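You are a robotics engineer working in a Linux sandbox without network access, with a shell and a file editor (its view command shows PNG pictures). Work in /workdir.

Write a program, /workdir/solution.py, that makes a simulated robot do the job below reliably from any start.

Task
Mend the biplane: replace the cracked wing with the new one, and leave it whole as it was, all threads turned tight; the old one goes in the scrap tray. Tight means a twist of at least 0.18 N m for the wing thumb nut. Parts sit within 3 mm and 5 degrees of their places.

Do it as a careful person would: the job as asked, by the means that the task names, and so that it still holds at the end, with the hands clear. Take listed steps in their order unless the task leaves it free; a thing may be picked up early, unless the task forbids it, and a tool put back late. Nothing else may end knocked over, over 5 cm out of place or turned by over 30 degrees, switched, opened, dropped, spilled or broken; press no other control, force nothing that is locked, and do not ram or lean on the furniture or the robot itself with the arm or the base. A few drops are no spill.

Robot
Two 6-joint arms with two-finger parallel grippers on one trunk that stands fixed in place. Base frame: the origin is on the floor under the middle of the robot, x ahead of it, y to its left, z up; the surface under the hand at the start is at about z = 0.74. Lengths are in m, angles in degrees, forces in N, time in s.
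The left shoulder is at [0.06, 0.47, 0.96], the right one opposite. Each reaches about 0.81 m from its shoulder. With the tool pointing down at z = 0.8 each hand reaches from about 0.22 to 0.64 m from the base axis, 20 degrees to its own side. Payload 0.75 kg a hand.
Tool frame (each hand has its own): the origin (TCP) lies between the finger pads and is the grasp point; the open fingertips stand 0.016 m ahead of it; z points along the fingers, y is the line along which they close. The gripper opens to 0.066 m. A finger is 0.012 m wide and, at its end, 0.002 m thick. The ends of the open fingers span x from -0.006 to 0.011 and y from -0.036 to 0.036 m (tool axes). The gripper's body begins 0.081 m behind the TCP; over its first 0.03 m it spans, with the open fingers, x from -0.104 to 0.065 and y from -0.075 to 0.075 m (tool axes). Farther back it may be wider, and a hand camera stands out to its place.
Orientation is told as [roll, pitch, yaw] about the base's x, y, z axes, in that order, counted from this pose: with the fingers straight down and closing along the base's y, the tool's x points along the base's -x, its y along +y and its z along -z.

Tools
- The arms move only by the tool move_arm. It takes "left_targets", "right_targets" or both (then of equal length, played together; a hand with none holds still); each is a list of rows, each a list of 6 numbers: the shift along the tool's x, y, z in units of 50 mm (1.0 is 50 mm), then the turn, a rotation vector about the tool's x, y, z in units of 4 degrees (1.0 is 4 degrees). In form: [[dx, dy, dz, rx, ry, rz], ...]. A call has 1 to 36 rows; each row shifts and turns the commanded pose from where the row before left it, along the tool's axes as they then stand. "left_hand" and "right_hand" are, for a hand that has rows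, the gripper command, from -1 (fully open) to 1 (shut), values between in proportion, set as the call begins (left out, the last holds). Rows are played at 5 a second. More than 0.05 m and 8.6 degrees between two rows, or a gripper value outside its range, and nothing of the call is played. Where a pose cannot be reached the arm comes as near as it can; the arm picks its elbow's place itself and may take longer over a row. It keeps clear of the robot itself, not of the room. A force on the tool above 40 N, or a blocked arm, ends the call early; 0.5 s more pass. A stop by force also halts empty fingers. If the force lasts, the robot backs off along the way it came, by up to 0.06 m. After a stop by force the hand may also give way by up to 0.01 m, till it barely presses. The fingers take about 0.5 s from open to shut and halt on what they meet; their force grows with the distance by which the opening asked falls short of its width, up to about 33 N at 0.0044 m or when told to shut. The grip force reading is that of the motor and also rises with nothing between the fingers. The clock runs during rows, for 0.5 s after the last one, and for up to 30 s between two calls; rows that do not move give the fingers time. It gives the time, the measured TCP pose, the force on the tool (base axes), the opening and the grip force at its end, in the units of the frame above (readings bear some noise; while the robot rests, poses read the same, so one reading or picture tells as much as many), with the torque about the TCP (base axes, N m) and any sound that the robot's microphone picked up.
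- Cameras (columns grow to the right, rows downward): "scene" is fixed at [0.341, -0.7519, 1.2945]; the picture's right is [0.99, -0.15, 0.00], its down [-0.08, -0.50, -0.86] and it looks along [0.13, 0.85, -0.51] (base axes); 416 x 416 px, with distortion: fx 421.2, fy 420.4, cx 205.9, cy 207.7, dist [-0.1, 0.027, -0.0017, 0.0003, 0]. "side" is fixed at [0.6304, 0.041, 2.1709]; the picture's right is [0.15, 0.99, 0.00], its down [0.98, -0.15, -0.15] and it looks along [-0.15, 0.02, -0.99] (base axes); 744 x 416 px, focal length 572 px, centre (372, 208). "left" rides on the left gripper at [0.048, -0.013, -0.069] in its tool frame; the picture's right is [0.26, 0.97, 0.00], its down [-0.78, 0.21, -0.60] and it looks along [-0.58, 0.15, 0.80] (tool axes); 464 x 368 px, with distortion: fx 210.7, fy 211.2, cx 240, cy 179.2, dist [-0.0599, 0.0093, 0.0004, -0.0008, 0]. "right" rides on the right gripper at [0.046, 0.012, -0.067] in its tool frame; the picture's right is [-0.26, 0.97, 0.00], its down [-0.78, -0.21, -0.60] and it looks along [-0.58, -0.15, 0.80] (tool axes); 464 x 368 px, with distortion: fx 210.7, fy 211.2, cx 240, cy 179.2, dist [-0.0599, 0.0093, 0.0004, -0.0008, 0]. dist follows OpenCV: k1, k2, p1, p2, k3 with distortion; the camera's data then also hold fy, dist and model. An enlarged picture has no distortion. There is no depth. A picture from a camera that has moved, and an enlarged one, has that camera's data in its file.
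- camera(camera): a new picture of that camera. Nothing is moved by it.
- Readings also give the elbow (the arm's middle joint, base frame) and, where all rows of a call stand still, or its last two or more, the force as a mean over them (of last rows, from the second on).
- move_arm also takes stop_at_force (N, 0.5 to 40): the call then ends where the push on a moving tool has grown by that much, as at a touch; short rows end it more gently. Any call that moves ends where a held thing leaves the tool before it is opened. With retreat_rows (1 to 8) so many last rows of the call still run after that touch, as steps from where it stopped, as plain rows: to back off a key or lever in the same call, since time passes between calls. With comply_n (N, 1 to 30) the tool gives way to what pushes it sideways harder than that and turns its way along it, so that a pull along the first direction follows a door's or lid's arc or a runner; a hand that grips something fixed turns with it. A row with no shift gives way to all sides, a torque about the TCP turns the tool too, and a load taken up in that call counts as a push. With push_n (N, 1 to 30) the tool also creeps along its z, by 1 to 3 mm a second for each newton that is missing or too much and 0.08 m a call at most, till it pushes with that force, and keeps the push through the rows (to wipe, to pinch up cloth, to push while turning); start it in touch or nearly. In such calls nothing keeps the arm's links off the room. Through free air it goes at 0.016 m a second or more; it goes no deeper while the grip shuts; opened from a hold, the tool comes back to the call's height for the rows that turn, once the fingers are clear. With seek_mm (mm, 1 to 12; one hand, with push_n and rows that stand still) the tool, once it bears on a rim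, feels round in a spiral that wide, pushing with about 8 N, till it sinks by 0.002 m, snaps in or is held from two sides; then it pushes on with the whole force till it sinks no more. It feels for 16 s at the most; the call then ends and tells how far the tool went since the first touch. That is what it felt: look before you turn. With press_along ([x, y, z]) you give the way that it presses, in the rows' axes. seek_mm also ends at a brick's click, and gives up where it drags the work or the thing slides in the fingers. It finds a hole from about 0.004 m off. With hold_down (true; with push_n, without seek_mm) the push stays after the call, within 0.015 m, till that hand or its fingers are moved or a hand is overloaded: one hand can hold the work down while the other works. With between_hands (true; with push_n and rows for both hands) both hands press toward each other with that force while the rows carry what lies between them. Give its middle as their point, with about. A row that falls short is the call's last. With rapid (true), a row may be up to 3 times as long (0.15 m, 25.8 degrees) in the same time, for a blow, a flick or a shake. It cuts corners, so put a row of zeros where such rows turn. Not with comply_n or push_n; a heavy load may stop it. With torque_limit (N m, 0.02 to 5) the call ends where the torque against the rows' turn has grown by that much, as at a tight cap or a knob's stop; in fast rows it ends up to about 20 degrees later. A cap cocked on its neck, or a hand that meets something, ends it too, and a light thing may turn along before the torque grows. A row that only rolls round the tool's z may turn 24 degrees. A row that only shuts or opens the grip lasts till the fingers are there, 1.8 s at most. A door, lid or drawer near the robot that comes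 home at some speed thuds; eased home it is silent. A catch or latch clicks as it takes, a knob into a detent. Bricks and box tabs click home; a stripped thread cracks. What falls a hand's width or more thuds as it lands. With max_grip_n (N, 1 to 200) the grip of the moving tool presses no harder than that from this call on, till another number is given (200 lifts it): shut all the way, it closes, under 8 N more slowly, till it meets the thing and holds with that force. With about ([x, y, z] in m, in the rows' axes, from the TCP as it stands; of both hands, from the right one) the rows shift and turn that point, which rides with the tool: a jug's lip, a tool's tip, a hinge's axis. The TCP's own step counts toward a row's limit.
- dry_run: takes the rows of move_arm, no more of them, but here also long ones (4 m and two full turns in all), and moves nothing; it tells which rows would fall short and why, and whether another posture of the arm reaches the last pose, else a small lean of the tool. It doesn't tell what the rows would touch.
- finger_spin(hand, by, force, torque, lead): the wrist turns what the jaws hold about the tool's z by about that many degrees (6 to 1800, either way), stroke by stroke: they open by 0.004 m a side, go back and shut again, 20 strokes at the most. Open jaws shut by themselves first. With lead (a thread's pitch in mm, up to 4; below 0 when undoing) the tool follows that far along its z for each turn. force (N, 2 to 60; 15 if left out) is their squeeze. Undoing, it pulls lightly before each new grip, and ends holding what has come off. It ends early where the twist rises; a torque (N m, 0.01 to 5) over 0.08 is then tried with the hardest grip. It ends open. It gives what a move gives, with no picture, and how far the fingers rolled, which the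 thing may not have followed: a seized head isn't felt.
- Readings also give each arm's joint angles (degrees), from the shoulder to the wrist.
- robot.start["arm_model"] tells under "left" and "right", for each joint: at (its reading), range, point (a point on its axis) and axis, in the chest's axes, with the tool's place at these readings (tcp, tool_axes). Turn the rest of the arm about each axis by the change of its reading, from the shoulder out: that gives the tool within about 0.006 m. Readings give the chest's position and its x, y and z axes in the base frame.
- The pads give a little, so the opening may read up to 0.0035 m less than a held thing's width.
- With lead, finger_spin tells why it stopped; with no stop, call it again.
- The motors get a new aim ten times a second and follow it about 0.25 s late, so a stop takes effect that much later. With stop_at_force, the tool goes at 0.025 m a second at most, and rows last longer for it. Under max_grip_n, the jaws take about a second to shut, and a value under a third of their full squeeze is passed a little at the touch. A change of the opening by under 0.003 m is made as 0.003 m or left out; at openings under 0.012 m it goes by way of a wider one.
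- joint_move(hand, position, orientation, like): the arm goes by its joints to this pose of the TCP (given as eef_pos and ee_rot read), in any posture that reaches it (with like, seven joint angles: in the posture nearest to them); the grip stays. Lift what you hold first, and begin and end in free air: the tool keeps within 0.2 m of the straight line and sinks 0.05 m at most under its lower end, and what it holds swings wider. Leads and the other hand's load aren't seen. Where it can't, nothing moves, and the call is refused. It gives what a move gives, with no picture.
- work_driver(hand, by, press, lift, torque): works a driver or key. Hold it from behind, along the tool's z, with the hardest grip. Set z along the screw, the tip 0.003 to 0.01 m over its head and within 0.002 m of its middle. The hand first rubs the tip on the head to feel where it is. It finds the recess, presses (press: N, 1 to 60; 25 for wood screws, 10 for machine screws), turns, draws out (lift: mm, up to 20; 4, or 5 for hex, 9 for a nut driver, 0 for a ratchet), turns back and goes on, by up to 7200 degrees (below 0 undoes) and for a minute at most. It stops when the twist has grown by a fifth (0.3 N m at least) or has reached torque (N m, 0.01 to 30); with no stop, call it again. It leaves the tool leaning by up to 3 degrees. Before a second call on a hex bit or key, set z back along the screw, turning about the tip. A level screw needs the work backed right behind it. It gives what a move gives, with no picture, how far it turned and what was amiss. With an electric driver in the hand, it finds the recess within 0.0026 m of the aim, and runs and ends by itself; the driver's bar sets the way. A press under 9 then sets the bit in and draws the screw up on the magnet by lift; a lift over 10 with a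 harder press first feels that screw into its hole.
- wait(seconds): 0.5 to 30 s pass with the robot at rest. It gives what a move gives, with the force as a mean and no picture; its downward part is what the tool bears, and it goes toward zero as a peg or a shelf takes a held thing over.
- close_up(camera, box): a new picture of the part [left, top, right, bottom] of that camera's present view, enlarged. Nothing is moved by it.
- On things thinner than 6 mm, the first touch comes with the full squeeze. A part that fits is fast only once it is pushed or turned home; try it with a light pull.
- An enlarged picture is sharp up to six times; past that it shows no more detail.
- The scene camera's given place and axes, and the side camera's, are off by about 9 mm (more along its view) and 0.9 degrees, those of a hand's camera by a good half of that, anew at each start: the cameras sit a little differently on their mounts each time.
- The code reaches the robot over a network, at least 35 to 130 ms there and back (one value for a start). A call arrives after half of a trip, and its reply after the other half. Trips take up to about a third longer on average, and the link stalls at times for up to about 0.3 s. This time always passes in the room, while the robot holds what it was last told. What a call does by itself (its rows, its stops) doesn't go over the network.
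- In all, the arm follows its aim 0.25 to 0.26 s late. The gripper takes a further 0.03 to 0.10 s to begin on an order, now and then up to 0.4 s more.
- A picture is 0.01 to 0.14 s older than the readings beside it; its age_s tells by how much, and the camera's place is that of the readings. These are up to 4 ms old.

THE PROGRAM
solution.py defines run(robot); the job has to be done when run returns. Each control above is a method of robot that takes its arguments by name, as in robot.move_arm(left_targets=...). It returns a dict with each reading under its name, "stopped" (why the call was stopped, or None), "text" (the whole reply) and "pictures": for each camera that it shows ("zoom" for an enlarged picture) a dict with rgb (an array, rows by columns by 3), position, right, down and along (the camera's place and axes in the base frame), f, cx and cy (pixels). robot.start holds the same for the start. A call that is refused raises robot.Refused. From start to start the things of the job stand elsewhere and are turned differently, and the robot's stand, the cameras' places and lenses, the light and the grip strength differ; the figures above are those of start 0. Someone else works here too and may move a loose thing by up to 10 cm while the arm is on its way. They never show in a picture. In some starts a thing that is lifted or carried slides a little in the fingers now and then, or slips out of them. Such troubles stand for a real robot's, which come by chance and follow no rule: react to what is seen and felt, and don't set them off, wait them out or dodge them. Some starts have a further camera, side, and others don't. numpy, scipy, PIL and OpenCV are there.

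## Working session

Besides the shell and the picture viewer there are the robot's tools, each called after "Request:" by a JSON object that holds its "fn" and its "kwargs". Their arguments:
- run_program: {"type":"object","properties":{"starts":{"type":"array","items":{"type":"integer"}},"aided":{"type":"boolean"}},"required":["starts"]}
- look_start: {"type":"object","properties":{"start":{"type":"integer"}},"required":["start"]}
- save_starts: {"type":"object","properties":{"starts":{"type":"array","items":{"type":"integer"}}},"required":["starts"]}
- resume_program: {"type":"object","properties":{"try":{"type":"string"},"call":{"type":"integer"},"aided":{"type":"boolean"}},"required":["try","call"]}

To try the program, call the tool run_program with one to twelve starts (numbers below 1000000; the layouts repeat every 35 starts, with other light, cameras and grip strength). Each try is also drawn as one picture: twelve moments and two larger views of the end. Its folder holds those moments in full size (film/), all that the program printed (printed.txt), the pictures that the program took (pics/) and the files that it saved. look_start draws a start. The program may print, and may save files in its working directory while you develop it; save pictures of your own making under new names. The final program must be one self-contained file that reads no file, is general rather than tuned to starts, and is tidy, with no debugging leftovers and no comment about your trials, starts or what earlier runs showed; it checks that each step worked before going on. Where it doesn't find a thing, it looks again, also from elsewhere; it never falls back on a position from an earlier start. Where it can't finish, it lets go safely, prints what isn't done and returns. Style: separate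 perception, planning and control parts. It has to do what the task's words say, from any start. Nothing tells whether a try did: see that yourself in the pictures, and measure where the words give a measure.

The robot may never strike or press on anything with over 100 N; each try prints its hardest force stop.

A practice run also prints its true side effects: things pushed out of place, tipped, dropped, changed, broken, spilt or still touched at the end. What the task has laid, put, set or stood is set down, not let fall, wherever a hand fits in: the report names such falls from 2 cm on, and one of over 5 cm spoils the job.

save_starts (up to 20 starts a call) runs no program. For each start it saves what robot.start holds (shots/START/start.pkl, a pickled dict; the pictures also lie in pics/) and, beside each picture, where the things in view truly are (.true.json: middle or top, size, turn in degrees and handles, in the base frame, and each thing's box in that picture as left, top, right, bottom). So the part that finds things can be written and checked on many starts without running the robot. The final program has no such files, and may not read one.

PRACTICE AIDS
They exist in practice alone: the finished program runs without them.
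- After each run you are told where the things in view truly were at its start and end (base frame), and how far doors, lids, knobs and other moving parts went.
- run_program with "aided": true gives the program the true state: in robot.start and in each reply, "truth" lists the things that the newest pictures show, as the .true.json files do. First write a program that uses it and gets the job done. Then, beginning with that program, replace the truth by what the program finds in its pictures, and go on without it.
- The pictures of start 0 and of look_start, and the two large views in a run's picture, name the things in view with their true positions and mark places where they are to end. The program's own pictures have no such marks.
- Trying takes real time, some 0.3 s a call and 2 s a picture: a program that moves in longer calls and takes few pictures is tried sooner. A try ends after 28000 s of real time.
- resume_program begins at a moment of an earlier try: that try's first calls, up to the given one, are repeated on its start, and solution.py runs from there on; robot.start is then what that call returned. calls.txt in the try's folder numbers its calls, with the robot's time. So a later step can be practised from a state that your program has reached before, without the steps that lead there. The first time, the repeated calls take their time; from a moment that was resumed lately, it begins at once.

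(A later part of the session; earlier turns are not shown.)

```bash
cd /workdir && cat src/i_plan.py src/j_scout.py src/k_work.py
```

```text
# =============================================================================
# Planning: grasps, and room on the table
# =============================================================================

FINGERTIP = 16 * MM
TRANSIT = TABLE + 0.19
EASY_REACH = 0.548


def lattice(x, y, z):
    """Points, in metres, that cover a level rectangle given in millimetres."""
    xs, ys = (np.linspace(low, high, int((high - low) / 20) + 2) for low, high in (x, y))
    return np.array([(a, b, z) for a in xs for b in ys]) * MM


def underside(part):
    corners = np.vstack(part.shape.solids) / MM
    return lattice(*zip(corners.min(0)[:2], corners.max(0)[:2]), corners[:, 2].min())


FINGERTIPS = lattice((-6, 11), (-38, 38), 16)
HAND_POINTS = np.vstack([FINGERTIPS, lattice((-25, 20), (-62, 62), -8), lattice((-104, 70), (-75, 75), -58)])


def grasp(part, flip=0.0, lean=0.0):
    """The tool's pose in a part's frame, with the fingertips kept off the table."""
    depth = min(FINGERTIP - part.rise, part.level - TABLE - MM) - 6 * MM * abs(np.sin(np.radians(lean)))
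    return turn("z", flip) @ down(part.aside, 0, -depth, 0, lean) @ shift(z=-FINGERTIP)


def turns_of(shape):
    return np.arange(0.0, 360.0, min(shape.symmetry, 180.0))


class Room:
    """What stands on the table, and the spots that are kept for parts."""

    LEVELS = np.array([0.0, 0.031, 0.05, 0.12])

    def __init__(self, world):
        self.world, self.heights, self.spots = world, np.zeros(CELLS.shape[:2], np.float32), {}

    @staticmethod
    def mark(heights, corners):
        cells = np.rint((corners[:, :2] - CELLS[0, 0]) / CELL).astype(np.int32)
        covered = np.zeros(heights.shape, np.uint8)
        cv2.fillConvexPoly(covered, cv2.convexHull(np.ascontiguousarray(cells[:, ::-1])), 1)
        np.maximum(heights, covered * (corners[:, 2].max() - TABLE), out=heights)

    def distances(self, but=(), on_bare_table=False):
        """For each level, how far each cell is from anything that stands higher."""
        heights = self.heights * (on_bare_table | (self.heights > self.LEVELS[-1]))
        places = {thing: self.world.place(thing) for thing in self.world.known}
        for thing, place in list(places.items()) + list(self.spots.items()) * on_bare_table:
            if thing not in but:
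                for solid in thing.shape.solids:
                    self.mark(heights, apply(place, solid))
                if on_bare_table and isinstance(thing, Part) and not thing.carrier:
                    self.mark(heights, apply(place, lattice((-45, 45), (-45, 45), 0)))
        return CELL * np.array([cv2.distanceTransform((heights <= level).astype(np.uint8), cv2.DIST_L2, 5) for level in self.LEVELS])

    def clearance(self, distances, points):
        cells = np.clip(np.rint((points[..., :2] - CELLS[0, 0]) / CELL).astype(int), 0, np.array(CELLS.shape[:2]) - 1)
        levels = np.maximum(np.searchsorted(self.LEVELS, points[..., 2] - TABLE - 5 * MM) - 1, 0)
        return distances[levels, cells[..., 0], cells[..., 1]].min(-1)

    def comfort(self, hand, tool, distances, lift=0.0):
        """How well a hand can work at this pose, and rise from it; the more the better."""
        if not (hand.reaches(tool, margin=1.0) and hand.reaches(shift(z=lift) @ tool, margin=0.5)):
            return -np.inf
        roll = abs(hand.wrist_roll(tool))
        stretch = hand.radius(tool[:3, 3] - hand.arm.hand_length * tool[:3, 2])
        room = min(self.clearance(distances, apply(tool, HAND_POINTS)), 0.02)
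        return 10 * room - 3 * max(stretch - 0.52, 0) - 0.001 * max(roll - 90, 0) - 0.02 * max(roll - 160, 0)

    def best_tool(self, hand, tools, but, lift=0.0):
        distances = self.distances(but)
        scores = [self.comfort(hand, tool, distances, lift) for tool in tools]
        if max(scores) == -np.inf:
            raise Setback(f"the {hand.side} hand does not reach {tools[0][:3, 3].round(3)}")
        return int(np.argmax(scores))

    def choose_grasp(self, hand, part, seats):
        """The grasp that suits where the part is, and one of the poses that it is to have on the stud."""
        place = self.world.place(part)
        distances = self.distances(but=[thing for thing in self.world.known if thing is part or thing.carrier or thing is part.carrier])
        lift = TRANSIT - part.seat - part.rise
        for leans in ((0,), (12, -12, 24, -24)):
            options = [grasp(part, flip, lean) for flip in turns_of(part.shape) for lean in leans]
            scores = [self.comfort(hand, place @ option, distances, lift if part.carrier else 0.025)
                      + max([self.comfort(hand, seat @ option, distances, lift) for seat in seats], default=0.0)
                      for option in options]
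            if max(scores) > -np.inf:
                return options[int(np.argmax(scores))]
        raise Setback(f"the {part.name} is out of reach")

    def reserve(self, hand, part, near):
        """Keep a spot for a part where there is room for it and for the hand."""
        distances = self.distances(but=[part], on_bare_table=True)
        cells = CELLS[::2, ::2].reshape(-1, 2)
        cells = cells[distances[0, ::2, ::2].ravel() > 0.02]
        offsets = cells - hand.arm.shoulder[:2]
        radii, bearings = np.linalg.norm(offsets, axis=1), np.degrees(np.arctan2(offsets[:, 1], offsets[:, 0]))
        costs = 0.1 * np.maximum(abs(radii - 0.41) - 0.08, 0) + 0.02 * np.linalg.norm(cells - near[:2], axis=1)
        body = np.vstack([underside(part), apply(grasp(part), HAND_POINTS)])
        best_score, best = 0.0, None
        for yaw in np.arange(-180, 180, 15):
            place = flat(0, 0, TABLE + part.height, yaw)
            usable = np.flatnonzero((abs(radii - 0.41) < 0.13) & (abs(wrap(yaw - bearings)) < 95))
            points = apply(place, body) + np.pad(cells[usable], ((0, 0), (0, 1)))[:, None]
            scores = np.minimum(self.clearance(distances, points), 0.04) - costs[usable]
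            if len(usable) and scores.max() > best_score:
                best_score, best = scores.max(), shift(*cells[usable[np.argmax(scores)]]) @ place
        if best is None:
            raise Setback(f"there is no room on the table for the {part.name}")
        trace("spot", part.name, best[:3, 3] * 1000, round(yaw_of(best)), round(best_score, 3))  #DEV
        self.spots[part] = best


# =============================================================================
# Control: looking round
# =============================================================================

LOOKOUT = TABLE + 0.33


class Lost(Setback):
    """A thing is not where it was last seen."""

    def __init__(self, thing):
        super().__init__(f"the {thing.name} is not where it was last seen")
        self.thing = thing


class Scout:
    """Takes the hands' cameras to where they show what is looked for."""

    def __init__(self, hands, eyes):
        self.hands, self.eyes, self.world = hands, eyes, eyes.world

    def nearer_hand(self, place):
        return min(self.hands, key=lambda hand: hand.radius(place[:3, 3]))

    def lookout(self, hand, ahead, inward, lean):
        x, y, _ = hand.arm.shoulder
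        return down(x + ahead, y - hand.sign * inward, LOOKOUT, 0.0, lean)

    def rest(self, hand):
        goal = self.lookout(hand, 0.24, 0.0, 0.0)
        if norm(hand.miss(goal)[:3]) > 0.03:
            hand.travel(goal, LOOKOUT)

    def clear_for(self, hand):
        for other in self.hands:
            if other is not hand:
                self.rest(other)

    def tour(self, hand):
        """Snapshots of the hand's half of the table."""
        self.clear_for(hand)
        shots = []
        for view in ((0.22, 0.37, 8), (0.25, 0.37, -22), (0.25, 0.0, -22), (0.22, 0.0, 8)):
            hand.travel(self.lookout(hand, *view), LOOKOUT)
            shots.append(Snapshot(hand))
        return shots

    def look_over(self, hand, place, roll=0.0):
        self.clear_for(hand)
        x, y, z = place[:3, 3]
        height = min(z + 0.2, LOOKOUT)
        hand.travel(down(x, y, height, bearing(hand.outward(place[:3, 3])) + roll), height)
        return Snapshot(hand)

    def search(self, thing, shots, hand=None):
        """Look closely at each place where the snapshots suggest the thing; tells whether it was found."""
        tried = []
        for guess in self.eyes.guesses(shots, thing):
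            if len(tried) < 4 and all(norm(guess[:2, 3] - place[:2, 3]) > 0.06 for place in tried):
                tried.append(guess)
                looker = hand or self.nearer_hand(guess)
                if any(self.eyes.locate(self.look_over(looker, guess, roll), thing) for roll in (0.0, 50.0 * looker.sign)):
                    return True
        return False

    def find(self, thing, hand):
        """Find a thing anew: round its last place first, then all over the table."""
        last = self.world.place(thing)
        for roll in (0.0, 70.0, -70.0):
            if self.eyes.locate(self.look_over(hand, last, roll), thing):
                return
        if not self.search(thing, self.tour(hand), hand):
            raise Setback(f"the {thing.name} is nowhere to be seen")

    def check(self, hand, thing):
        """Measure a thing, and what the hand holds, from where the hand is."""
        shot = Snapshot(hand)
        if hand.load:
            self.eyes.sight_load(shot)
        if not self.eyes.sight_any(shot, thing):
            raise Lost(thing)
        return shot


# =============================================================================
# Control: handling the parts
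# =============================================================================

HOVER = 3 * MM
SEARCH_STEPS = 0.9 * MM * np.array([(0, 0), (0, 0), (1, 0), (-1, 0), (0, 1), (0, -1), (1.3, 1.3), (-1.3, -1.3), (-1.3, 1.3), (1.3, -1.3)])


class Handler:
    """Picks parts up, sets them down, and threads them on the stud."""

    def __init__(self, kit, scout, room):
        self.kit, self.scout, self.room = kit, scout, room
        self.eyes, self.world = scout.eyes, scout.world

    def seats(self, part):
        """The poses that a part may have on the stud."""
        plane, wing = self.world.place(self.kit.plane), self.eyes.top_wing()
        guide = self.world.place(wing) if wing and part is self.kit.upper_wing else plane
        seat = flat(plane[0, 3], plane[1, 3], part.seat, yaw_of(guide) + 180 * (guide[:3, 0] @ plane[:3, 0] < 0))
        keeps_its_way = part in (self.kit.cabin, self.kit.upper_wing)
        return [seat] if keeps_its_way else [seat @ turn("z", yaw) for yaw in turns_of(part.shape)]

    def approach(self, hand, part, hold):
        """Bring the open hand to this pose in the part's frame, measuring on the way down."""
        self.scout.clear_for(hand)
        over = self.world.place(part) @ hold
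        hand.travel(at_height(over, min(TRANSIT, over[2, 3] + 0.12)), TRANSIT)
        self.scout.check(hand, part)
        hand.travel(shift(z=0.025) @ self.world.place(part) @ hold, TRANSIT)
        self.scout.check(hand, part)
        goal = self.world.place(part) @ hold
        hand.move(goal, step=0.01, free=False)
        hand.servo(goal, tolerance=0.8 * MM, rise=MM, tries=6)

    def pick(self, hand, part, seats=()):
        self.approach(hand, part, self.room.choose_grasp(hand, part, seats))
        hand.grip(part, self.world.place(part))
        hand.load_pose = shift(y=-hand.load_pose[1, 3]) @ hand.load_pose
        carrier, part.carrier = part.carrier, None
        self.world.forget(part)
        if carrier:
            self.world.loosen(carrier, 0.003, 3.0)
            hand.move(hand.within_reach(at_height(hand.pose(), TRANSIT)), step=0.008, free=False)
        else:
            hand.move(hand.within_reach(shift(z=0.02) @ hand.pose()), step=0.008, free=False)
        self.eyes.sight_load(Snapshot(hand))

    def put(self, hand, place, floor):
        """Set the held part down with its top at this pose, on a floor of this height."""
        part = hand.load
        hand.travel(shift(z=0.02) @ place @ inverse(hand.load_pose), TRANSIT)
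        self.eyes.sight_load(Snapshot(hand))
        goal = place @ inverse(hand.load_pose)
        goal = shift(z=max(floor - apply(goal, FINGERTIPS)[:, 2].min(), 0.0)) @ goal
        hand.move(shift(z=-MM) @ goal, step=0.005, free=False)
        if hand.miss(goal)[2] < -6 * MM:
            raise Setback(f"something is in the way of the {part.name}")
        laid = hand.pose() @ hand.load_pose
        hand.let_go(part.width + 0.014)
        part.level = floor + part.height
        self.world.put(part, laid, 0.003, 3.0)
        hand.move(hand.within_reach(shift(z=0.04) @ hand.pose()))
        hand.set_grip(OPEN)

    def park(self, hand):
        part = hand.load
        spots = [self.room.spots[part] @ turn("z", yaw) for yaw in turns_of(part.shape)]
        best = self.room.best_tool(hand, [spot @ inverse(hand.load_pose) for spot in spots], but=[part])
        self.put(hand, spots[best], TABLE)
        del self.room.spots[part]
        self.scout.check(hand, part)

    def height_of_load(self, hand):
        return (hand.pose() @ hand.load_pose)[2, 3]

    def sink_past(self, hand, which, level, depth):
        """Lower the held part till its top is `depth` under the level at which it may catch."""
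        part = hand.load
        for step in SEARCH_STEPS:
            hand.move(at_height(self.seats(part)[which], level + HOVER + 2 * MM) @ inverse(hand.load_pose), step=0.01, free=False)
            self.scout.check(hand, self.kit.plane)
            contact = at_height(self.seats(part)[which], level) @ shift(*step) @ inverse(hand.load_pose)
            hand.servo(hand.before_dip(contact, HOVER), twist=0.5)
            probe(hand, part, "hover")  #DEV
            for push in (2 * MM, 5 * MM):
                hand.dip(self.height_of_load(hand) - (level - depth) + push)
                trace("dip", part.name, step * 1000, round((level - self.height_of_load(hand)) * 1000, 1), hand.reading("ft_force"))  #DEV
                if self.height_of_load(hand) < level - depth:
                    probe(hand, part, "in")  #DEV
                    return
            probe(hand, part, "blocked")  #DEV
            self.world.loosen(self.kit.plane, 0.001, 1.0)
        raise Setback(f"the {part.name} does not go on")

    def thread_on(self, hand):
        """Get the hole of the held part over the stud's tip; tells which of its seats it is to take."""
        part, plane = hand.load, self.kit.plane
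        self.scout.clear_for(hand)
        clear = STUD_TIP + part.height + 0.01
        tools = [at_height(seat, clear) @ inverse(hand.load_pose) for seat in self.seats(part)]
        which = self.room.best_tool(hand, tools, but=self.world.known)
        aside = shift(y=-0.06 * np.sign(hand.mount[1, 3]))
        hand.travel(tools[which] @ aside, TRANSIT)
        self.scout.check(hand, plane)
        hand.move(at_height(self.seats(part)[which], clear) @ inverse(hand.load_pose))
        self.scout.check(hand, plane)
        self.sink_past(hand, which, STUD_TIP + part.bore, 3 * MM)
        return which

    def mount(self, hand):
        part, plane = hand.load, self.kit.plane
        which = self.thread_on(hand)
        seat = self.seats(part)[which]
        for depth in (2 * MM, 4 * MM):
            hand.move(shift(z=-depth) @ seat @ inverse(hand.load_pose), step=0.004, free=False)
            trace("seat", part.name, round((self.height_of_load(hand) - part.seat) * 1000, 1), hand.reading("ft_force"))  #DEV
            if self.height_of_load(hand) < part.seat + 1.5 * MM:
                break
        probe(hand, part, "seated")  #DEV
        hand.let_go()
        self.enter_mounted(part, seat)
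        hand.move(hand.within_reach(shift(z=0.04) @ hand.pose()))
        self.scout.check(hand, part)
        probe(hand, part, "released")  #DEV

    def enter_mounted(self, part, seat):
        relative = inverse(self.world.place(self.kit.plane)) @ seat
        part.carrier, part.level = self.kit.plane, part.seat
        self.world.put(part, turn("z", yaw_of(relative)), 0.3 * MM, 2.0)
        self.world.loosen(self.kit.plane, 0.003, 3.0)
```

```bash
cd /workdir && cat src/l_nut.py src/m_scrap.py src/n_job.py src/z_dev.py; cat sum.sh blob.py
```

```text
# =============================================================================
# Control: the thumb nut
# =============================================================================

PITCH, THREAD_TURNS = MM, 6.0
ROLL_END = 162.0
TIGHT = 0.26


class NutWork:
    """Turns the thumb nut stroke by stroke, leaning on it so that the light plane does not turn along."""

    def __init__(self, handler):
        self.handler, self.scout, self.room = handler, handler.scout, handler.room
        self.kit, self.eyes, self.world, self.nut = handler.kit, handler.eyes, handler.world, handler.kit.nut

    def hold(self, hand, roll):
        """The grasp on the nut that has the wrist at this roll."""
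        hold = grasp(self.nut)
        return hold @ turn("z", roll - hand.wrist_roll(self.world.place(self.nut) @ hold))

    def turned(self, degrees):
        self.nut.level = np.clip(self.nut.level - PITCH * degrees / 360, self.nut.seat, self.nut.seat + THREAD_TURNS * PITCH)

    def regrip(self, hand, roll):
        hand.press(hand.joints(), 0.0)
        hand.let_go(0.045)
        hand.roll(roll - hand.wrist_roll())
        self.world.loosen(self.kit.plane, 0.001, 2.0)
        self.scout.check(hand, self.kit.plane)
        goal = self.world.place(self.nut) @ self.hold(hand, roll)
        hand.servo(goal, tolerance=0.8 * MM, twist=1.5, tries=6)
        hand.grip(self.nut, self.world.place(self.nut))

    def undo(self, hand):
        """Unscrew the nut; ends with it in the hand, clear of the stud."""
        self.handler.approach(hand, self.nut, self.hold(hand, ROLL_END))
        hand.grip(self.nut, self.world.place(self.nut))
        posture = hand.joints()
        hand.press(posture, 18.0)
        hand.roll(-30.0, rate=4.0)
        for stroke in range(14):
            if stroke:
                self.regrip(hand, ROLL_END)
                posture = hand.joints()
            hand.press(np.r_[posture[:5], hand.joints()[5]], 6.0)
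            degrees = -ROLL_END - hand.wrist_roll()
            hand.roll(degrees)
            self.turned(degrees)
            if stroke >= 6 and self.comes_off(hand):
                return
        raise Setback("the thumb nut does not come off")

    def comes_off(self, hand):
        """Lift the nut; if the plane comes along, set it down again."""
        hand.press(hand.joints(), 0.0)
        start = hand.pose()
        hand.load_pose = inverse(start) @ self.world.place(self.nut)
        hand.move(shift(z=0.016) @ start, step=0.004, free=False)
        self.world.forget(self.nut)
        self.world.loosen(self.kit.plane, 0.002, 3.0)
        if self.eyes.sight(Snapshot(hand), self.kit.upper_wing):
            self.nut.carrier = None
            return True
        hand.move(start, step=0.004, free=False)
        self.world.known.append(self.nut)
        return False

    def slide_plane(self, hand, target):
        """Take the plane by its tight nut and slide it till the stud stands at this point."""
        start = self.world.place(self.nut)
        ends = start, shift(*(target - start[:3, 3])[:2]) @ start
        outward = bearing(hand.outward(start[:3, 3])) - yaw_of(start)
        holds = [grasp(self.nut, outward, lean) for lean in range(0, -36, -5)]
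        holds = [hold for hold in holds if all(hand.reaches(shift(z=0.03) @ end @ hold, margin=2.0) for end in ends)]
        if not holds:
            raise Setback("the plane is out of reach")
        self.handler.approach(hand, self.nut, holds[0])
        hand.grip(self.nut, self.world.place(self.nut))
        way = shift(*(target - self.world.place(self.nut)[:3, 3])[:2])
        goal = way @ hand.pose()
        hand.move(shift(z=2 * MM) @ goal, step=0.005, free=False)
        hand.move(goal, free=False)
        hand.let_go()
        self.world.put(self.kit.plane, way @ self.world.place(self.kit.plane), 0.005, 5.0)
        hand.move(hand.within_reach(shift(z=0.03) @ hand.pose()))
        self.scout.check(hand, self.kit.plane)

    def twist(self, hand):
        """The torque with which the nut resists being screwed down."""
        return -float(np.dot(hand.reading("torque"), hand.read_pose()[:3, 2]))

    def start_thread(self, hand):
        which = self.handler.thread_on(hand)
        self.handler.enter_mounted(self.nut, self.handler.seats(self.nut)[which])
        self.nut.level = self.nut.seat + THREAD_TURNS * PITCH

    def tighten(self, hand):
        for stroke in range(12):
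            if stroke:
                self.regrip(hand, -ROLL_END)
            posture = hand.joints()
            near_seat = self.nut.level < self.nut.seat + 2.2 * PITCH
            hand.press(posture, 12.0 if near_seat else 6.0)
            start = hand.wrist_roll()
            complete = hand.roll(ROLL_END - start, rate=5.0 if near_seat else 23.5, torque_limit=0.12)
            self.turned(hand.wrist_roll() - start)
            trace("stroke", stroke, round(hand.wrist_roll() - start), round(self.nut.level, 4), round(self.twist(hand), 3), hand.reading("ft_force"), round(hand.pose()[2, 3], 4))  #DEV
            if not complete and self.draw_up(hand, posture):
                hand.press(hand.joints(), 0.0)
                hand.let_go()
                self.nut.level = self.nut.seat
                hand.move(hand.within_reach(shift(z=0.04) @ hand.pose()))
                return
        raise Setback("the thumb nut does not come tight")

    def draw_up(self, hand, posture):
        """Turn on by small steps till the nut is tight; tells whether it got there within the wrist's range."""
        hand.press(np.r_[posture[:5], hand.joints()[5]], 18.0)
        for _ in range(40):
            trace("twist", round(hand.wrist_roll(), 1), round(self.twist(hand), 3), hand.reading("ft_force"))  #DEV
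            if self.twist(hand) >= TIGHT:
                return True
            if hand.wrist_roll() > ROLL_END + 8:
                break
            hand.roll(1.5)
        return False


# =============================================================================
# Control: passing the cracked wing to the other hand
# =============================================================================

MEETING_POINT = (0.36, 0.0, TABLE + 0.29)


def hand_over(giver, taker, eyes):
    """The giver holds the wing upright between the arms, and the taker grips it from its other face."""
    wing = giver.load
    hold = grasp(wing, 0.0 if giver.load_pose[0, 0] < 0 else 180.0)
    giver.travel(down(*MEETING_POINT, 90 * giver.sign, 90) @ inverse(hold) @ inverse(giver.load_pose), LOOKOUT - 0.05)
    eyes.sight_load(Snapshot(giver))
    face = giver.pose() @ giver.load_pose @ shift(z=-wing.height) @ turn("x", 180)
    hold = hold @ shift(x=2 * wing.aside)
    for gap, radius in ((0.09, 0.032), (0.04, 0.008)):
        taker.move(face @ hold @ shift(z=-gap))
        shot = Snapshot(taker)
        shot.view.screen_off(shot.own_solids())
        fit = eyes.fit_near(shot, wing.shape, inverse(shot.camera()) @ face, radius)
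        trace("handover", fit.matched, round(fit.share, 2), to_vector(inverse(face) @ shot.camera() @ fit.placed) * S6)  #DEV
        if not fit.good:
            raise Setback(f"the {taker.side} hand does not see the {wing.name}")
        face = shot.camera() @ fit.placed
    taker.move(face @ hold, step=0.01, free=False)
    giver.play([[0.0] * 6])
    taker.grip(wing, face)
    giver.let_go()
    giver.move(giver.pose() @ shift(z=-0.07))


# =============================================================================
# The job
# =============================================================================

ATTEMPTS = 5


class Job:
    def __init__(self, robot):
        self.link, self.kit = Link(robot), Kit()
        self.world = Map(self.kit.things)
        self.hands = [Hand(self.link, self.world, side) for side in SIDES]
        self.eyes = Eyes(self.kit, self.world)
        self.scout = Scout(self.hands, self.eyes)
        self.room = Room(self.world)
        self.handler = Handler(self.kit, self.scout, self.room)
        self.nut_work = NutWork(self.handler)
        self.worker = self.helper = self.plane_home = None

    def steps(self):
        kit = self.kit
        return [("find the things", self.survey),
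                ("bring the plane within reach", self.draw_plane_near),
                ("take off the thumb nut", self.take_off_nut),
                ("take off the upper wing", lambda: self.take_off(kit.upper_wing)),
                ("take off the cabin", lambda: self.take_off(kit.cabin)),
                ("put the cracked wing in the scrap tray", self.scrap_old_wing),
                ("put on the new wing", lambda: self.put_on(kit.new_wing)),
                ("put on the cabin", lambda: self.put_on(kit.cabin)),
                ("put on the upper wing", lambda: self.put_on(kit.upper_wing)),
                ("put on and tighten the thumb nut", self.put_on_nut),
                ("put the plane back in its place", self.return_plane)]

    def survey(self):
        kit, world = self.kit, self.world
        shots = [shot for hand in self.hands[::-1] for shot in self.scout.tour(hand)]
        for part in kit.mounted():
            world.put(part, np.eye(4), 0.3 * MM, 2.0)
            world.forget(part)
        for thing in (kit.new_wing, kit.plane):
            if not self.scout.search(thing, shots):
                raise Setback(f"the {thing.name} is nowhere to be seen")
        world.known += kit.mounted()
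        self.plane_home = world.place(kit.plane)
        self.worker = self.scout.nearer_hand(self.plane_home)
        self.helper, = (hand for hand in self.hands if hand is not self.worker)
        if not any(self.eyes.locate(shot, kit.tray) for shot in shots) and not self.scout.search(kit.tray, shots):
            raise Setback("the scrap tray is nowhere to be seen")
        for shot in shots:
            for thing in (kit.new_wing, kit.plane, kit.tray):
                self.eyes.sight_any(shot, thing)
        self.room.heights = self.eyes.table_heights([shot for shot in shots if shot.hand is self.worker])

    def draw_plane_near(self):
        stud = self.world.place(self.kit.plane)[:3, 3]
        excess = self.worker.radius(stud) - EASY_REACH
        if excess > 0.008:
            self.nut_work.slide_plane(self.worker, stud - excess * self.worker.outward(stud))

    def return_plane(self):
        if norm(self.world.place(self.kit.plane)[:2, 3] - self.plane_home[:2, 3]) > 0.04:
            self.nut_work.slide_plane(self.worker, self.plane_home[:3, 3])

    def take_off_nut(self):
        kit = self.kit
        for part in (kit.upper_wing, kit.cabin, kit.nut):
            self.room.reserve(self.worker, part, self.world.place(kit.plane)[:3, 3])
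        if kit.nut.carrier:
            self.nut_work.undo(self.worker)
        self.take_off(kit.nut)

    def take_off(self, part):
        if part.carrier:
            self.handler.pick(self.worker, part)
        if self.worker.load is part:
            self.handler.park(self.worker)

    def scrap_old_wing(self):
        wing, tray, hand = self.kit.old_wing, self.kit.tray, self.helper
        if not hand.load:
            if not self.worker.load:
                self.handler.pick(self.worker, wing)
            hand_over(self.worker, hand, self.eyes)
        self.scout.clear_for(hand)
        for look in (90.0, None):
            places = [at_height(self.world.place(tray), TRAY_FLOOR + wing.height) @ turn("z", yaw) for yaw in (0, 180)]
            tools = [place @ inverse(hand.load_pose) for place in places]
            best = self.room.best_tool(hand, tools, but=[tray])
            if look:
                across = -look * np.sign(hand.wrist_roll(tools[best]))
                hand.travel(at_height(tools[best], TRANSIT) @ turn("z", across), TRANSIT)
                self.scout.check(hand, tray)
        self.handler.put(hand, places[best], TRAY_FLOOR)

    def put_on(self, part):
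        if self.worker.load is not part:
            self.handler.pick(self.worker, part, self.handler.seats(part))
        self.handler.mount(self.worker)

    def put_on_nut(self):
        nut = self.kit.nut
        if not nut.carrier:
            if self.worker.load is not nut:
                self.handler.pick(self.worker, nut)
            self.nut_work.start_thread(self.worker)
        self.nut_work.tighten(self.worker)

    def recover(self, setback):
        if isinstance(setback, Lost):
            self.scout.find(setback.thing, self.helper if setback.thing is self.kit.tray else self.worker)
        else:
            raise setback

    def attempt(self, step):
        setback = None
        for _ in range(ATTEMPTS):
            try:
                if setback:
                    self.recover(setback)
                return step()
            except Lost as trouble:
                print(f"Setback: {trouble}.")
                trace("SETBACK", trouble)  #DEV
                setback = trouble
        raise setback

    def run(self):
        steps = self.steps()
        for number, (name, step) in enumerate(steps):
            if skip(self, number, name): continue  #DEV
            self.attempt(step)
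        for hand in self.hands:
            self.scout.rest(hand)


import pickle, sys, time, io, zlib, base64
np.set_printoptions(precision=2, suppress=True, linewidth=200)
S6=np.array([1000,1000,1000,57.3,57.3,57.3])
LOG = []; BASE=[0]; TRUTH = {}; FIRST=[0]; LAST=[99]; AIDED=[False]; BLOB=None
OUT = open('out.txt', 'w')
def trace(*a): print(len(LOG)+BASE[0], *a, file=OUT, flush=True)
_call = Link.call
def _logged(self, name, **k):
    r = _call(self, name, **k)
    keep = dict(r) if name=='camera' else {a:b for a,b in r.items() if a!='pictures'}
    LOG.append((len(LOG) + 1+BASE[0], name, k, keep, {a: b for a, b in self.readings.items() if a != 'pictures'}))
    for t in r.get('truth') or []:
        if 'centre' in t: TRUTH[t['name']] = t
    x=extra(r) if name=='move_arm' else ''
    if any(w in x.lower() for w in('sound','heard','thud','click','crack')): trace('TEXT',x)
    return r
Link.call = _logged
NAMES={'biplane':'biplane fuselage','cabin':'red cabin block','thumb nut':'wing thumb nut'}
def truth(name):
    t = TRUTH[NAMES.get(name,name)]; return flat(t['centre'][0], t['centre'][1], t['foot_top_z'][1], t['yaw'])
def extra(r):
    return ' | '.join(l for l in r['text'].split('\n') if not l.startswith(('left_', 'right_', 'chest', 'time', 'left joints', 'right joints')))
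def tt(*names): trace('   truth',[(n,TRUTH[n]['centre'],TRUTH[n]['yaw'],TRUTH[n]['tilt']) for n in names or TRUTH if n in TRUTH])
def probe(hand,part,tag):
    if not AIDED[0]: return
    hand.link.picture(hand.side)
    t=TRUTH.get(NAMES.get(part.name,part.name));f=TRUTH.get('biplane fuselage')
    if t and f:
        F=flat(*f['centre'],f['yaw']);d=apply(inverse(F),t['centre'])*1000-(0,-33.6,0)
        trace('PROBE',tag,part.name,'off',d[:2].round(1),'z',t['foot_top_z'],'yaw',wrap(t['yaw']-f['yaw'],180),'tilt',t['tilt'],'plane',f['centre'],f['yaw'],f['tilt'])
class Dump(pickle.Pickler):
    def persistent_id(self,o):
        if isinstance(o,type) and globals().get(o.__name__) is o and o.__module__==Job.__module__: return o.__name__
        if o is self.robot: return 'robot'
        if isinstance(o,dict) and 'rgb' in o: return 'none'
class Load(pickle.Unpickler):
    def persistent_load(self,n): return self.robot if n=='robot' else None if n=='none' else globals()[n]
def skip(job,number,name):
    if number<FIRST[0] or number>LAST[0]: return True
    trace('=====',number,name,'t',job.link.readings['time'])
    f=open(f'ck_{number}.pkl','wb');pickle.dump((len(LOG)+BASE[0],number),f);d=Dump(f);d.robot=job.link.robot;d.dump((job,TRUTH));f.close()
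    return False
def run(robot):
    AIDED[0]='truth' in robot.start
    for t in robot.start.get('truth', []):
        if 'centre' in t: TRUTH[t['name']] = t
    try:
        if BLOB:
            f=io.BytesIO(zlib.decompress(base64.b64decode(BLOB)));BASE[0],FIRST[0]=pickle.load(f);l=Load(f);l.robot=robot;job,T=l.load();job.link.readings=robot.start
            for k,v in T.items(): TRUTH.setdefault(k,v)
        else: job=Job(robot)
        experiment(job)
    except Exception:
        import traceback; trace(traceback.format_exc()); print('EXC',traceback.format_exc().split('\n')[-2])
    finally: pickle.dump((robot.start, LOG), open('log.pkl', 'wb'))
# usage: sh sum.sh RUNGLOB [extra grep -v pattern]
for x in runs/$1*; do echo "== $x"; grep -v -E " move | update | servo [0-9]| load |guess|facing|spot${2:+|$2}" $x/out.txt | grep -v -E '^ +(File|[~^]|[a-z])' | cut -c1-190; done
import sys,pickle,base64,zlib,glob
f=glob.glob(f'runs/{sys.argv[1]}*/ck_{sys.argv[2]}.pkl')[0]
open('blob.txt','w').write('BLOB=%r\n'%base64.b64encode(zlib.compress(open(f,'rb').read())).decode());print(f,'call',pickle.load(open(f,'rb')))
```

```bash
cd /workdir && cat src/c_vision.py src/d_map.py src/e_chart.py
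```

```text
# =============================================================================
# Perception: pictures, and fitting a shape's edges to them
# =============================================================================

PIXEL_NOISE = 0.7
NUDGES = [from_vector(1e-6 * row) for row in np.eye(6)]


class View:
    """One picture with its lens model, and the solids that hide parts of the scene in it."""

    def __init__(self, picture):
        self.rgb = np.asarray(picture["rgb"], np.float32)
        self.height, self.width = self.rgb.shape[:2]
        self.focal = np.array([picture["f"], picture.get("fy", picture["f"])], float)
        self.centre = np.array([picture["cx"], picture["cy"]], float) - 0.5
        self.distortion = np.array(picture.get("dist", np.zeros(5)), float)
        axes = np.array([picture["right"], picture["down"], picture["along"]], float).T
        self.given = pose(orthonormal(axes), picture["position"])
        self.screens = []
        self._blurred = {}

    def project(self, points):
        """Pixels of points given in the camera's frame."""
        depth = np.maximum(points[..., 2], 1e-3)
        x, y = points[..., 0] / depth, points[..., 1] / depth
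        k1, k2, p1, p2, k3 = self.distortion
        r2 = np.minimum(x * x + y * y, 2.5)
        gain = 1 + r2 * (k1 + r2 * (k2 + r2 * k3))
        u = x * gain + 2 * p1 * x * y + p2 * (r2 + 2 * x * x)
        v = y * gain + p1 * (r2 + 2 * y * y) + 2 * p2 * x * y
        return np.stack([u, v], -1) * self.focal + self.centre

    def blurred(self, sigma):
        if sigma not in self._blurred:
            self._blurred[sigma] = cv2.GaussianBlur(self.rgb, (0, 0), sigma)
        return self._blurred[sigma]

    def colours(self, pixels, sigma):
        image, where = self.blurred(sigma), [pixels[..., 1], pixels[..., 0]]
        return np.stack([map_coordinates(image[..., c], where, order=1, mode="nearest") for c in range(3)], -1)

    def indices(self, pixels):
        return (np.clip(np.rint(pixels[..., 1]), 0, self.height - 1).astype(int),
                np.clip(np.rint(pixels[..., 0]), 0, self.width - 1).astype(int))

    def screen_off(self, solids):
        """Take these convex solids, given in the camera's frame, to hide what lies behind them."""
        self.screens = [ConvexHull(corners).equations - (0, 0, 0, 1.2 * MM) for corners in solids]

    def shows(self, points):
        pixels = self.project(points)
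        shown = (pixels > 2).all(-1) & (pixels < (self.width - 3, self.height - 3)).all(-1)
        shown &= (points[..., 2] > 0.01) & (np.linalg.norm(points[..., :2], axis=-1) < 1.6 * points[..., 2])
        short_of_point = 1 - 3 * MM / np.linalg.norm(points, axis=-1)
        for faces in self.screens:
            slope = points @ faces[:, :3].T + 1e-12
            crossing = -faces[:, 3] / slope
            enters = np.where(slope < 0, crossing, 0.0).max(-1)
            leaves = np.where(slope > 0, crossing, 1.0).min(-1)
            shown &= enters >= np.minimum(leaves, short_of_point)
        return shown


def find_edges(view, edges, placed, reach, sigma):
    """Look along each sample's normal for its edge: the pixels, the normals, and which were found."""
    points, rotation = apply(placed, edges[:, :3]), placed[:3, :3]
    pixels = view.project(points)
    tangents = view.project(points + 1e-4 * edges[:, 3:6] @ rotation.T) - pixels
    normals = np.c_[-tangents[:, 1], tangents[:, 0]]
    normals /= np.linalg.norm(normals, axis=1)[:, None] + 1e-12
    sides = view.project(points + 1e-4 * edges[:, 6:9] @ rotation.T) - pixels
    normals *= np.where((sides * normals).sum(1) < 0, -1.0, 1.0)[:, None]
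    steps = np.arange(-reach - 1, reach + 1.01, 0.5)
    profile = (view.colours(pixels[:, None] + steps[:, None] * normals[:, None], sigma) * edges[:, None, 9:12]).sum(-1)
    slope, steps = profile[:, 2:] - profile[:, :-2], steps[1:-1]
    peaks = (slope[:, 1:-1] >= slope[:, :-2]) & (slope[:, 1:-1] >= slope[:, 2:])
    best = 1 + np.argmax(peaks * slope[:, 1:-1] * (1 - 0.3 * (steps[1:-1] / reach) ** 2), 1)
    before, peak, after = (slope[np.arange(len(best)), best + k] for k in (-1, 0, 1))
    offset = steps[best] + 0.25 * np.clip((before - after) / np.minimum(before - 2 * peak + after, -1e-6), -2, 2)
    found = (peak > 3.0 / max(sigma, 1.0)) & (peak >= before) & (peak >= after)
    return pixels + offset[:, None] * normals, normals, found


def shown_edges(view, shape, placed):
    edges = shape.edges(inverse(placed)[:3, 3])
    return edges[view.shows(apply(placed, edges[:, :3]))]


class Fit:
    """A shape's pose in a camera's frame, and how well the picture bears it out along x and along y."""

    def __init__(self, placed, information, edges, matched):
        self.placed, self.information, self.matched = placed, information, int(matched.sum())
        groups = [abs(edges[:, 3 + axis]) < 0.7 for axis in (0, 1)]
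        self.share = min(matched[group].sum() / (group.sum() + 3) for group in groups)
        self.good = self.share > 0.55 and self.matched >= 25


def fit_edges(view, shape, guess, spread, prior=None, reaches=(8, 4, 2.5, 2, 2)):
    """Move a shape, within about `spread` of `prior` in its own axes, till its edges lie on those in the view."""
    prior = guess if prior is None else prior
    stiffness = 1 / np.asarray(spread, float) ** 2
    placed = guess
    for reach in reaches:
        edges = shown_edges(view, shape, placed)
        pixels, normals, found = find_edges(view, edges, placed, reach, 1.5 if reach > 6 else 1.0 if reach > 3 else 0.7)

        def residuals(at):
            return ((view.project(apply(at, edges[:, :3])) - pixels) * normals).sum(1)

        for iteration in range(4):
            error = residuals(placed)
            jacobian = np.stack([(residuals(placed @ nudge) - error) / 1e-6 for nudge in NUDGES], 1)
            scale = max(reach * 0.5 ** (iteration + 1), 0.5)
            weight = found / (1 + (error / scale) ** 2) ** 2 / PIXEL_NOISE ** 2
            information = jacobian.T @ (jacobian * weight[:, None])
            pull = jacobian.T @ (weight * error) + stiffness * to_vector(inverse(prior) @ placed)
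            placed = placed @ from_vector(-np.linalg.solve(information + np.diag(stiffness), pull))
    return Fit(placed, information, edges, found & (abs(residuals(placed)) < 1.0))


def search_edges(view, shape, guess, shifts, yaws=(0.0,), gap=2 * MM):
    """The best of a grid of shifts and yaws of a shape, by the contrast across its edges."""
    edges = shown_edges(view, shape, guess)
    edges = edges[::max(1, len(edges) // 100)]
    size = gap * view.focal[0] / max(norm(guess[:3, 3]), 0.05)
    image = view.blurred(round(max(0.7, 0.4 * size), 1))
    best_score, best = -np.inf, guess
    for yaw in yaws:
        turned = turn("z", yaw)
        points = apply(turned, edges[:, :3])[None] + shifts[:, None]
        across = gap * apply(turned, edges[:, 6:9])
        strong, weak = (image[view.indices(view.project(apply(guess, points + s * across)))] for s in (1, -1))
        scores = np.clip(((strong - weak) * edges[:, 9:12]).sum(-1), -30, 40).sum(1)
        k = int(np.argmax(scores))
        if scores[k] > best_score:
            best_score, best = scores[k], guess @ shift(*shifts[k]) @ turned
    return best


def grid(radius, step, heights=(0.0,)):
    line = np.arange(-round(radius / step), round(radius / step) + 1) * step
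    return np.array([(x, y, z) for x in line for y in line for z in heights])


def find_mount(view, opening, nominal):
    """Where a hand's camera truly sits in its tool's frame, from the outline of the fingers."""
    fingers = Fingers(opening)
    guess = search_edges(view, fingers, inverse(nominal), grid(14 * MM, MM, np.arange(-15, 16, 3) * MM), gap=MM)
    fit = fit_edges(view, fingers, guess, [0.02] * 3 + [0.005] * 3, reaches=(5, 3, 2, 2))
    return inverse(fit.placed)


# =============================================================================
# Perception: where the things are, and how far the arms' readings are off
# =============================================================================

SIDES = ("left", "right")
ARM_DOUBT = np.r_[np.radians([0.7, 1.0, 1.2, 2.0, 2.0, 2.0]), [0.0008] * 3, np.radians([0.5, 0.5, 0.5])]
SIGHTING_NOISE = np.r_[[0.00025] * 3, np.radians([0.15, 0.15, 0.1])]
DRIFT_PER_METRE = 0.25


class Map:
    """A Kalman filter over the errors of both arms and the places (x, y, yaw) of the things.

    The place of a mounted part counts from the thing that carries it.
    """

    def __init__(self, things):
        self.slots = {side: np.arange(12) + 12 * k for k, side in enumerate(SIDES)}
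        self.slots.update({thing: np.arange(3) + 24 + 3 * k for k, thing in enumerate(things)})
        self.state = np.zeros(24 + 3 * len(things))
        self.covariance = np.diag(np.r_[ARM_DOUBT, ARM_DOUBT, np.zeros(3 * len(things))] ** 2)
        self.known, self.last_seen_from = [], {}

    def arm_errors(self, side):
        return self.state[self.slots[side]]

    def put(self, thing, place, doubt=0.03, yaw_doubt=15.0):
        """Enter a thing, forgetting what was known of it."""
        slot = self.slots[thing]
        self.state[slot] = place[0, 3], place[1, 3], np.radians(yaw_of(place))
        self.covariance[slot, :] = self.covariance[:, slot] = 0
        self.loosen(thing, doubt, yaw_doubt)
        if thing not in self.known:
            self.known.append(thing)

    def forget(self, thing):
        if thing in self.known:
            self.known.remove(thing)

    def loosen(self, thing, doubt, yaw_doubt):
        """The thing may have shifted and turned by about this much."""
        slot = self.slots[thing]
        self.covariance[slot, slot] += np.array([doubt, doubt, np.radians(yaw_doubt)]) ** 2

    def offset(self, thing, state=None):
        x, y, yaw = (self.state if state is None else state)[self.slots[thing]]
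        return flat(x, y, 0.0, np.degrees(yaw))

    def place(self, thing, state=None):
        base = self.offset(thing.carrier, state) if thing.carrier else np.eye(4)
        return base @ self.offset(thing, state) @ shift(z=thing.level)

    def seen_in(self, shot, thing, state=None):
        """The thing's pose in the frame of the camera that took a snapshot."""
        state = self.state if state is None else state
        return inverse(shot.camera(state[self.slots[shot.side]])) @ self.place(thing, state)

    def drift(self, shot):
        """An arm's errors change as it goes to another posture."""
        arm, here = self.slots[shot.side], shot.camera(np.zeros(12))
        way = difference(here, self.last_seen_from.get(shot.side, here))
        self.last_seen_from[shot.side] = here
        self.covariance[arm, arm] += (ARM_DOUBT * DRIFT_PER_METRE * (norm(way[:3]) + 0.1 * norm(way[3:]))) ** 2

    def update(self, shot, thing, fit, most_surprise):
        """Take in a sighting of a level thing, unless it is too far from what was expected."""
        self.drift(shot)
        noise = np.linalg.inv(fit.information + np.eye(6)) + np.diag(SIGHTING_NOISE ** 2)
        involved = np.concatenate([self.slots[key] for key in (shot.side, thing, thing.carrier) if key])

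        def miss(state):
            return to_vector(inverse(fit.placed) @ self.seen_in(shot, thing, state))

        state = self.state
        for _ in range(3):
            error, jacobian = miss(state), np.zeros((6, len(state)))
            for k in involved:
                jacobian[:, k] = (miss(state + 1e-6 * np.eye(len(state))[k]) - error) / 1e-6
            innovation = -error - jacobian @ (self.state - state)
            spread = jacobian @ self.covariance @ jacobian.T + noise
            gain = self.covariance @ jacobian.T @ np.linalg.inv(spread)
            state = self.state + gain @ innovation
        surprise = innovation @ np.linalg.solve(spread, innovation)
        trace("update", thing.name, fit.matched, round(fit.share, 2), innovation * S6, round(surprise, 1))  #DEV
        if surprise > most_surprise:
            return False
        self.state, self.covariance = state, self.covariance - gain @ spread @ gain.T
        return True


# =============================================================================
# Perception: the table from above, by colour
# =============================================================================

CELL = 4 * MM
CELLS = np.stack(np.meshgrid(np.arange(0.10, 0.92, CELL), np.arange(-0.80, 0.88, CELL), indexing="ij"), -1)
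UNSEEN, OTHER, BARE, PALE = 0, 1, 2, 3
PAINTS = {"yellow": 4, "red": 5, "orange": 6}


def classify(view):
    """Sort the pixels by their colour, taking that of the table in the same picture as the measure."""
    red, green, blue = np.moveaxis(view.blurred(0.7), -1, 0)
    hue, saturation = (green - blue) / np.maximum(red - blue, 1), (red - blue) / np.maximum(red, 1)
    brown = (red > 60) & (hue > 0.3) & (hue < 0.5) & (saturation > 0.25) & (saturation < 0.62)
    labels = np.full(red.shape, OTHER, np.uint8)
    if brown.sum() < 500:
        return labels
    hue, saturation, light = hue - np.median(hue[brown]), saturation - np.median(saturation[brown]), red / np.median(red[brown])
    labels[(abs(hue) < 0.055) & (abs(saturation) < 0.12) & (light > 0.55) & (light < 1.4)] = BARE
    labels[(saturation < -0.2) & (light > 0.85)] = PALE
    vivid = (saturation > 0.12) & (light > 0.6)
    labels[vivid & (hue > 0.15)] = PAINTS["yellow"]
    labels[vivid & (hue < -0.22)] = PAINTS["red"]
    labels[vivid & (hue >= -0.22) & (hue < -0.03) & (saturation > 0.18)] = PAINTS["orange"]
    return labels


def stencil(polygon, yaw, margin=0.0):
    """A polygon, turned and widened, as a kernel of cells about its origin."""
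    half = int((np.linalg.norm(polygon, axis=1).max() + 0.03) / CELL)
    corners = polygon @ turn("z", yaw)[:2, :2].T / CELL + half
    fine = np.zeros((4 * (2 * half + 1),) * 2, np.uint8)
    corners = np.rint(4 * corners[:, ::-1] + 1.5).astype(np.int32)
    cv2.fillPoly(fine, [corners], 1)
    if margin:
        cv2.polylines(fine, [corners], True, 1, int(8 * margin / CELL))
    return cv2.resize(fine.astype(np.float32), None, fx=0.25, fy=0.25, interpolation=cv2.INTER_AREA)


class Snapshot:
    """A picture from a hand's camera, with the posture in which it was taken."""

    def __init__(self, hand):
        self.hand, self.side, self.joints = hand, hand.side, hand.joints()
        self.fingers = [apply(inverse(hand.mount), solid) for solid in Fingers(hand.reading("width")).solids]
        self.load, self.load_pose = hand.load, hand.load_pose
        self.view = hand.link.picture(hand.side)
        self._labels = None

    def camera(self, errors=None):
        return self.hand.pose(errors, self.joints) @ self.hand.mount

    def own_solids(self):
        """The fingers and what they hold, in the camera's frame."""
        held = self.load.shape.solids if self.load else []
        return self.fingers + [apply(inverse(self.hand.mount) @ self.load_pose, solid) for solid in held]

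    def chart(self, z):
        """The colour that shows at each cell of a level plane."""
        if self._labels is None:
            self._labels = classify(self.view)
        camera = self.camera()
        points = apply(inverse(camera), np.dstack([CELLS, np.full(CELLS.shape[:2], z)]))
        near = np.linalg.norm(points, axis=-1) < 2.8 * (camera[2, 3] - z)
        labels = self._labels[self.view.indices(self.view.project(points[near]))]
        chart = np.full(near.shape, UNSEEN, np.uint8)
        chart[near] = np.where(self.view.shows(points[near]), labels, UNSEEN)
        return chart


def find_patches(chart, shape, count=2):
    """Where the shape's patch of paint stands out from its surroundings: score, x, y and yaw of the best places."""
    painted = chart == PAINTS[shape.paint]
    inside = np.where(painted, 1.0, np.where(chart == UNSEEN, 0.0, -0.6)).astype(np.float32)
    around = np.select([painted | (chart == PALE), chart == BARE, chart == OTHER], [-1.0, 1.0, 0.5]).astype(np.float32)
    yaws, scores = np.arange(0.0, shape.symmetry, 6.0), []
    for yaw in yaws:
        body = stencil(shape.patch, yaw)
        ring = stencil(shape.patch, yaw, 12 * MM) - stencil(shape.patch, yaw, 3 * MM)
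        fill = cv2.filter2D(inside, -1, body / body.sum(), borderType=cv2.BORDER_CONSTANT)
        frame = cv2.filter2D(around, -1, ring / ring.sum(), borderType=cv2.BORDER_CONSTANT)
        scores.append(np.where(fill > 0.25, fill + frame, 0.0))
    best, best_yaw = np.max(scores, 0), yaws[np.argmax(scores, 0)]
    found = []
    while len(found) < count and best.max() > 0.6:
        cell = np.unravel_index(np.argmax(best), best.shape)
        found.append((float(best[cell]), *CELLS[cell], best_yaw[cell]))
        best[np.linalg.norm(CELLS - CELLS[cell], axis=-1) < 0.05] = 0
    return found


def chart_heights(charts):
    """A rough height above the table for each cell: none where it shows bare, much where something pale stands."""
    charts = np.array(charts)
    bare = ((charts == BARE).sum(0) > 0.45 * (charts != UNSEEN).sum(0)).astype(np.uint8)
    for operation, size in ((cv2.MORPH_CLOSE, 3), (cv2.MORPH_OPEN, 7)):
        bare = cv2.morphologyEx(bare, operation, np.ones((size, size), np.uint8))
    pale = ((charts == PALE).any(0) & (bare == 0)).astype(np.uint8)
    for operation, size in ((cv2.MORPH_OPEN, 3), (cv2.MORPH_CLOSE, 21)):
        pale = cv2.morphologyEx(pale, operation, np.ones((size, size), np.uint8))
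    return np.where(pale > 0, 0.3, np.where(bare > 0, 0.0, 0.03)).astype(np.float32)
```

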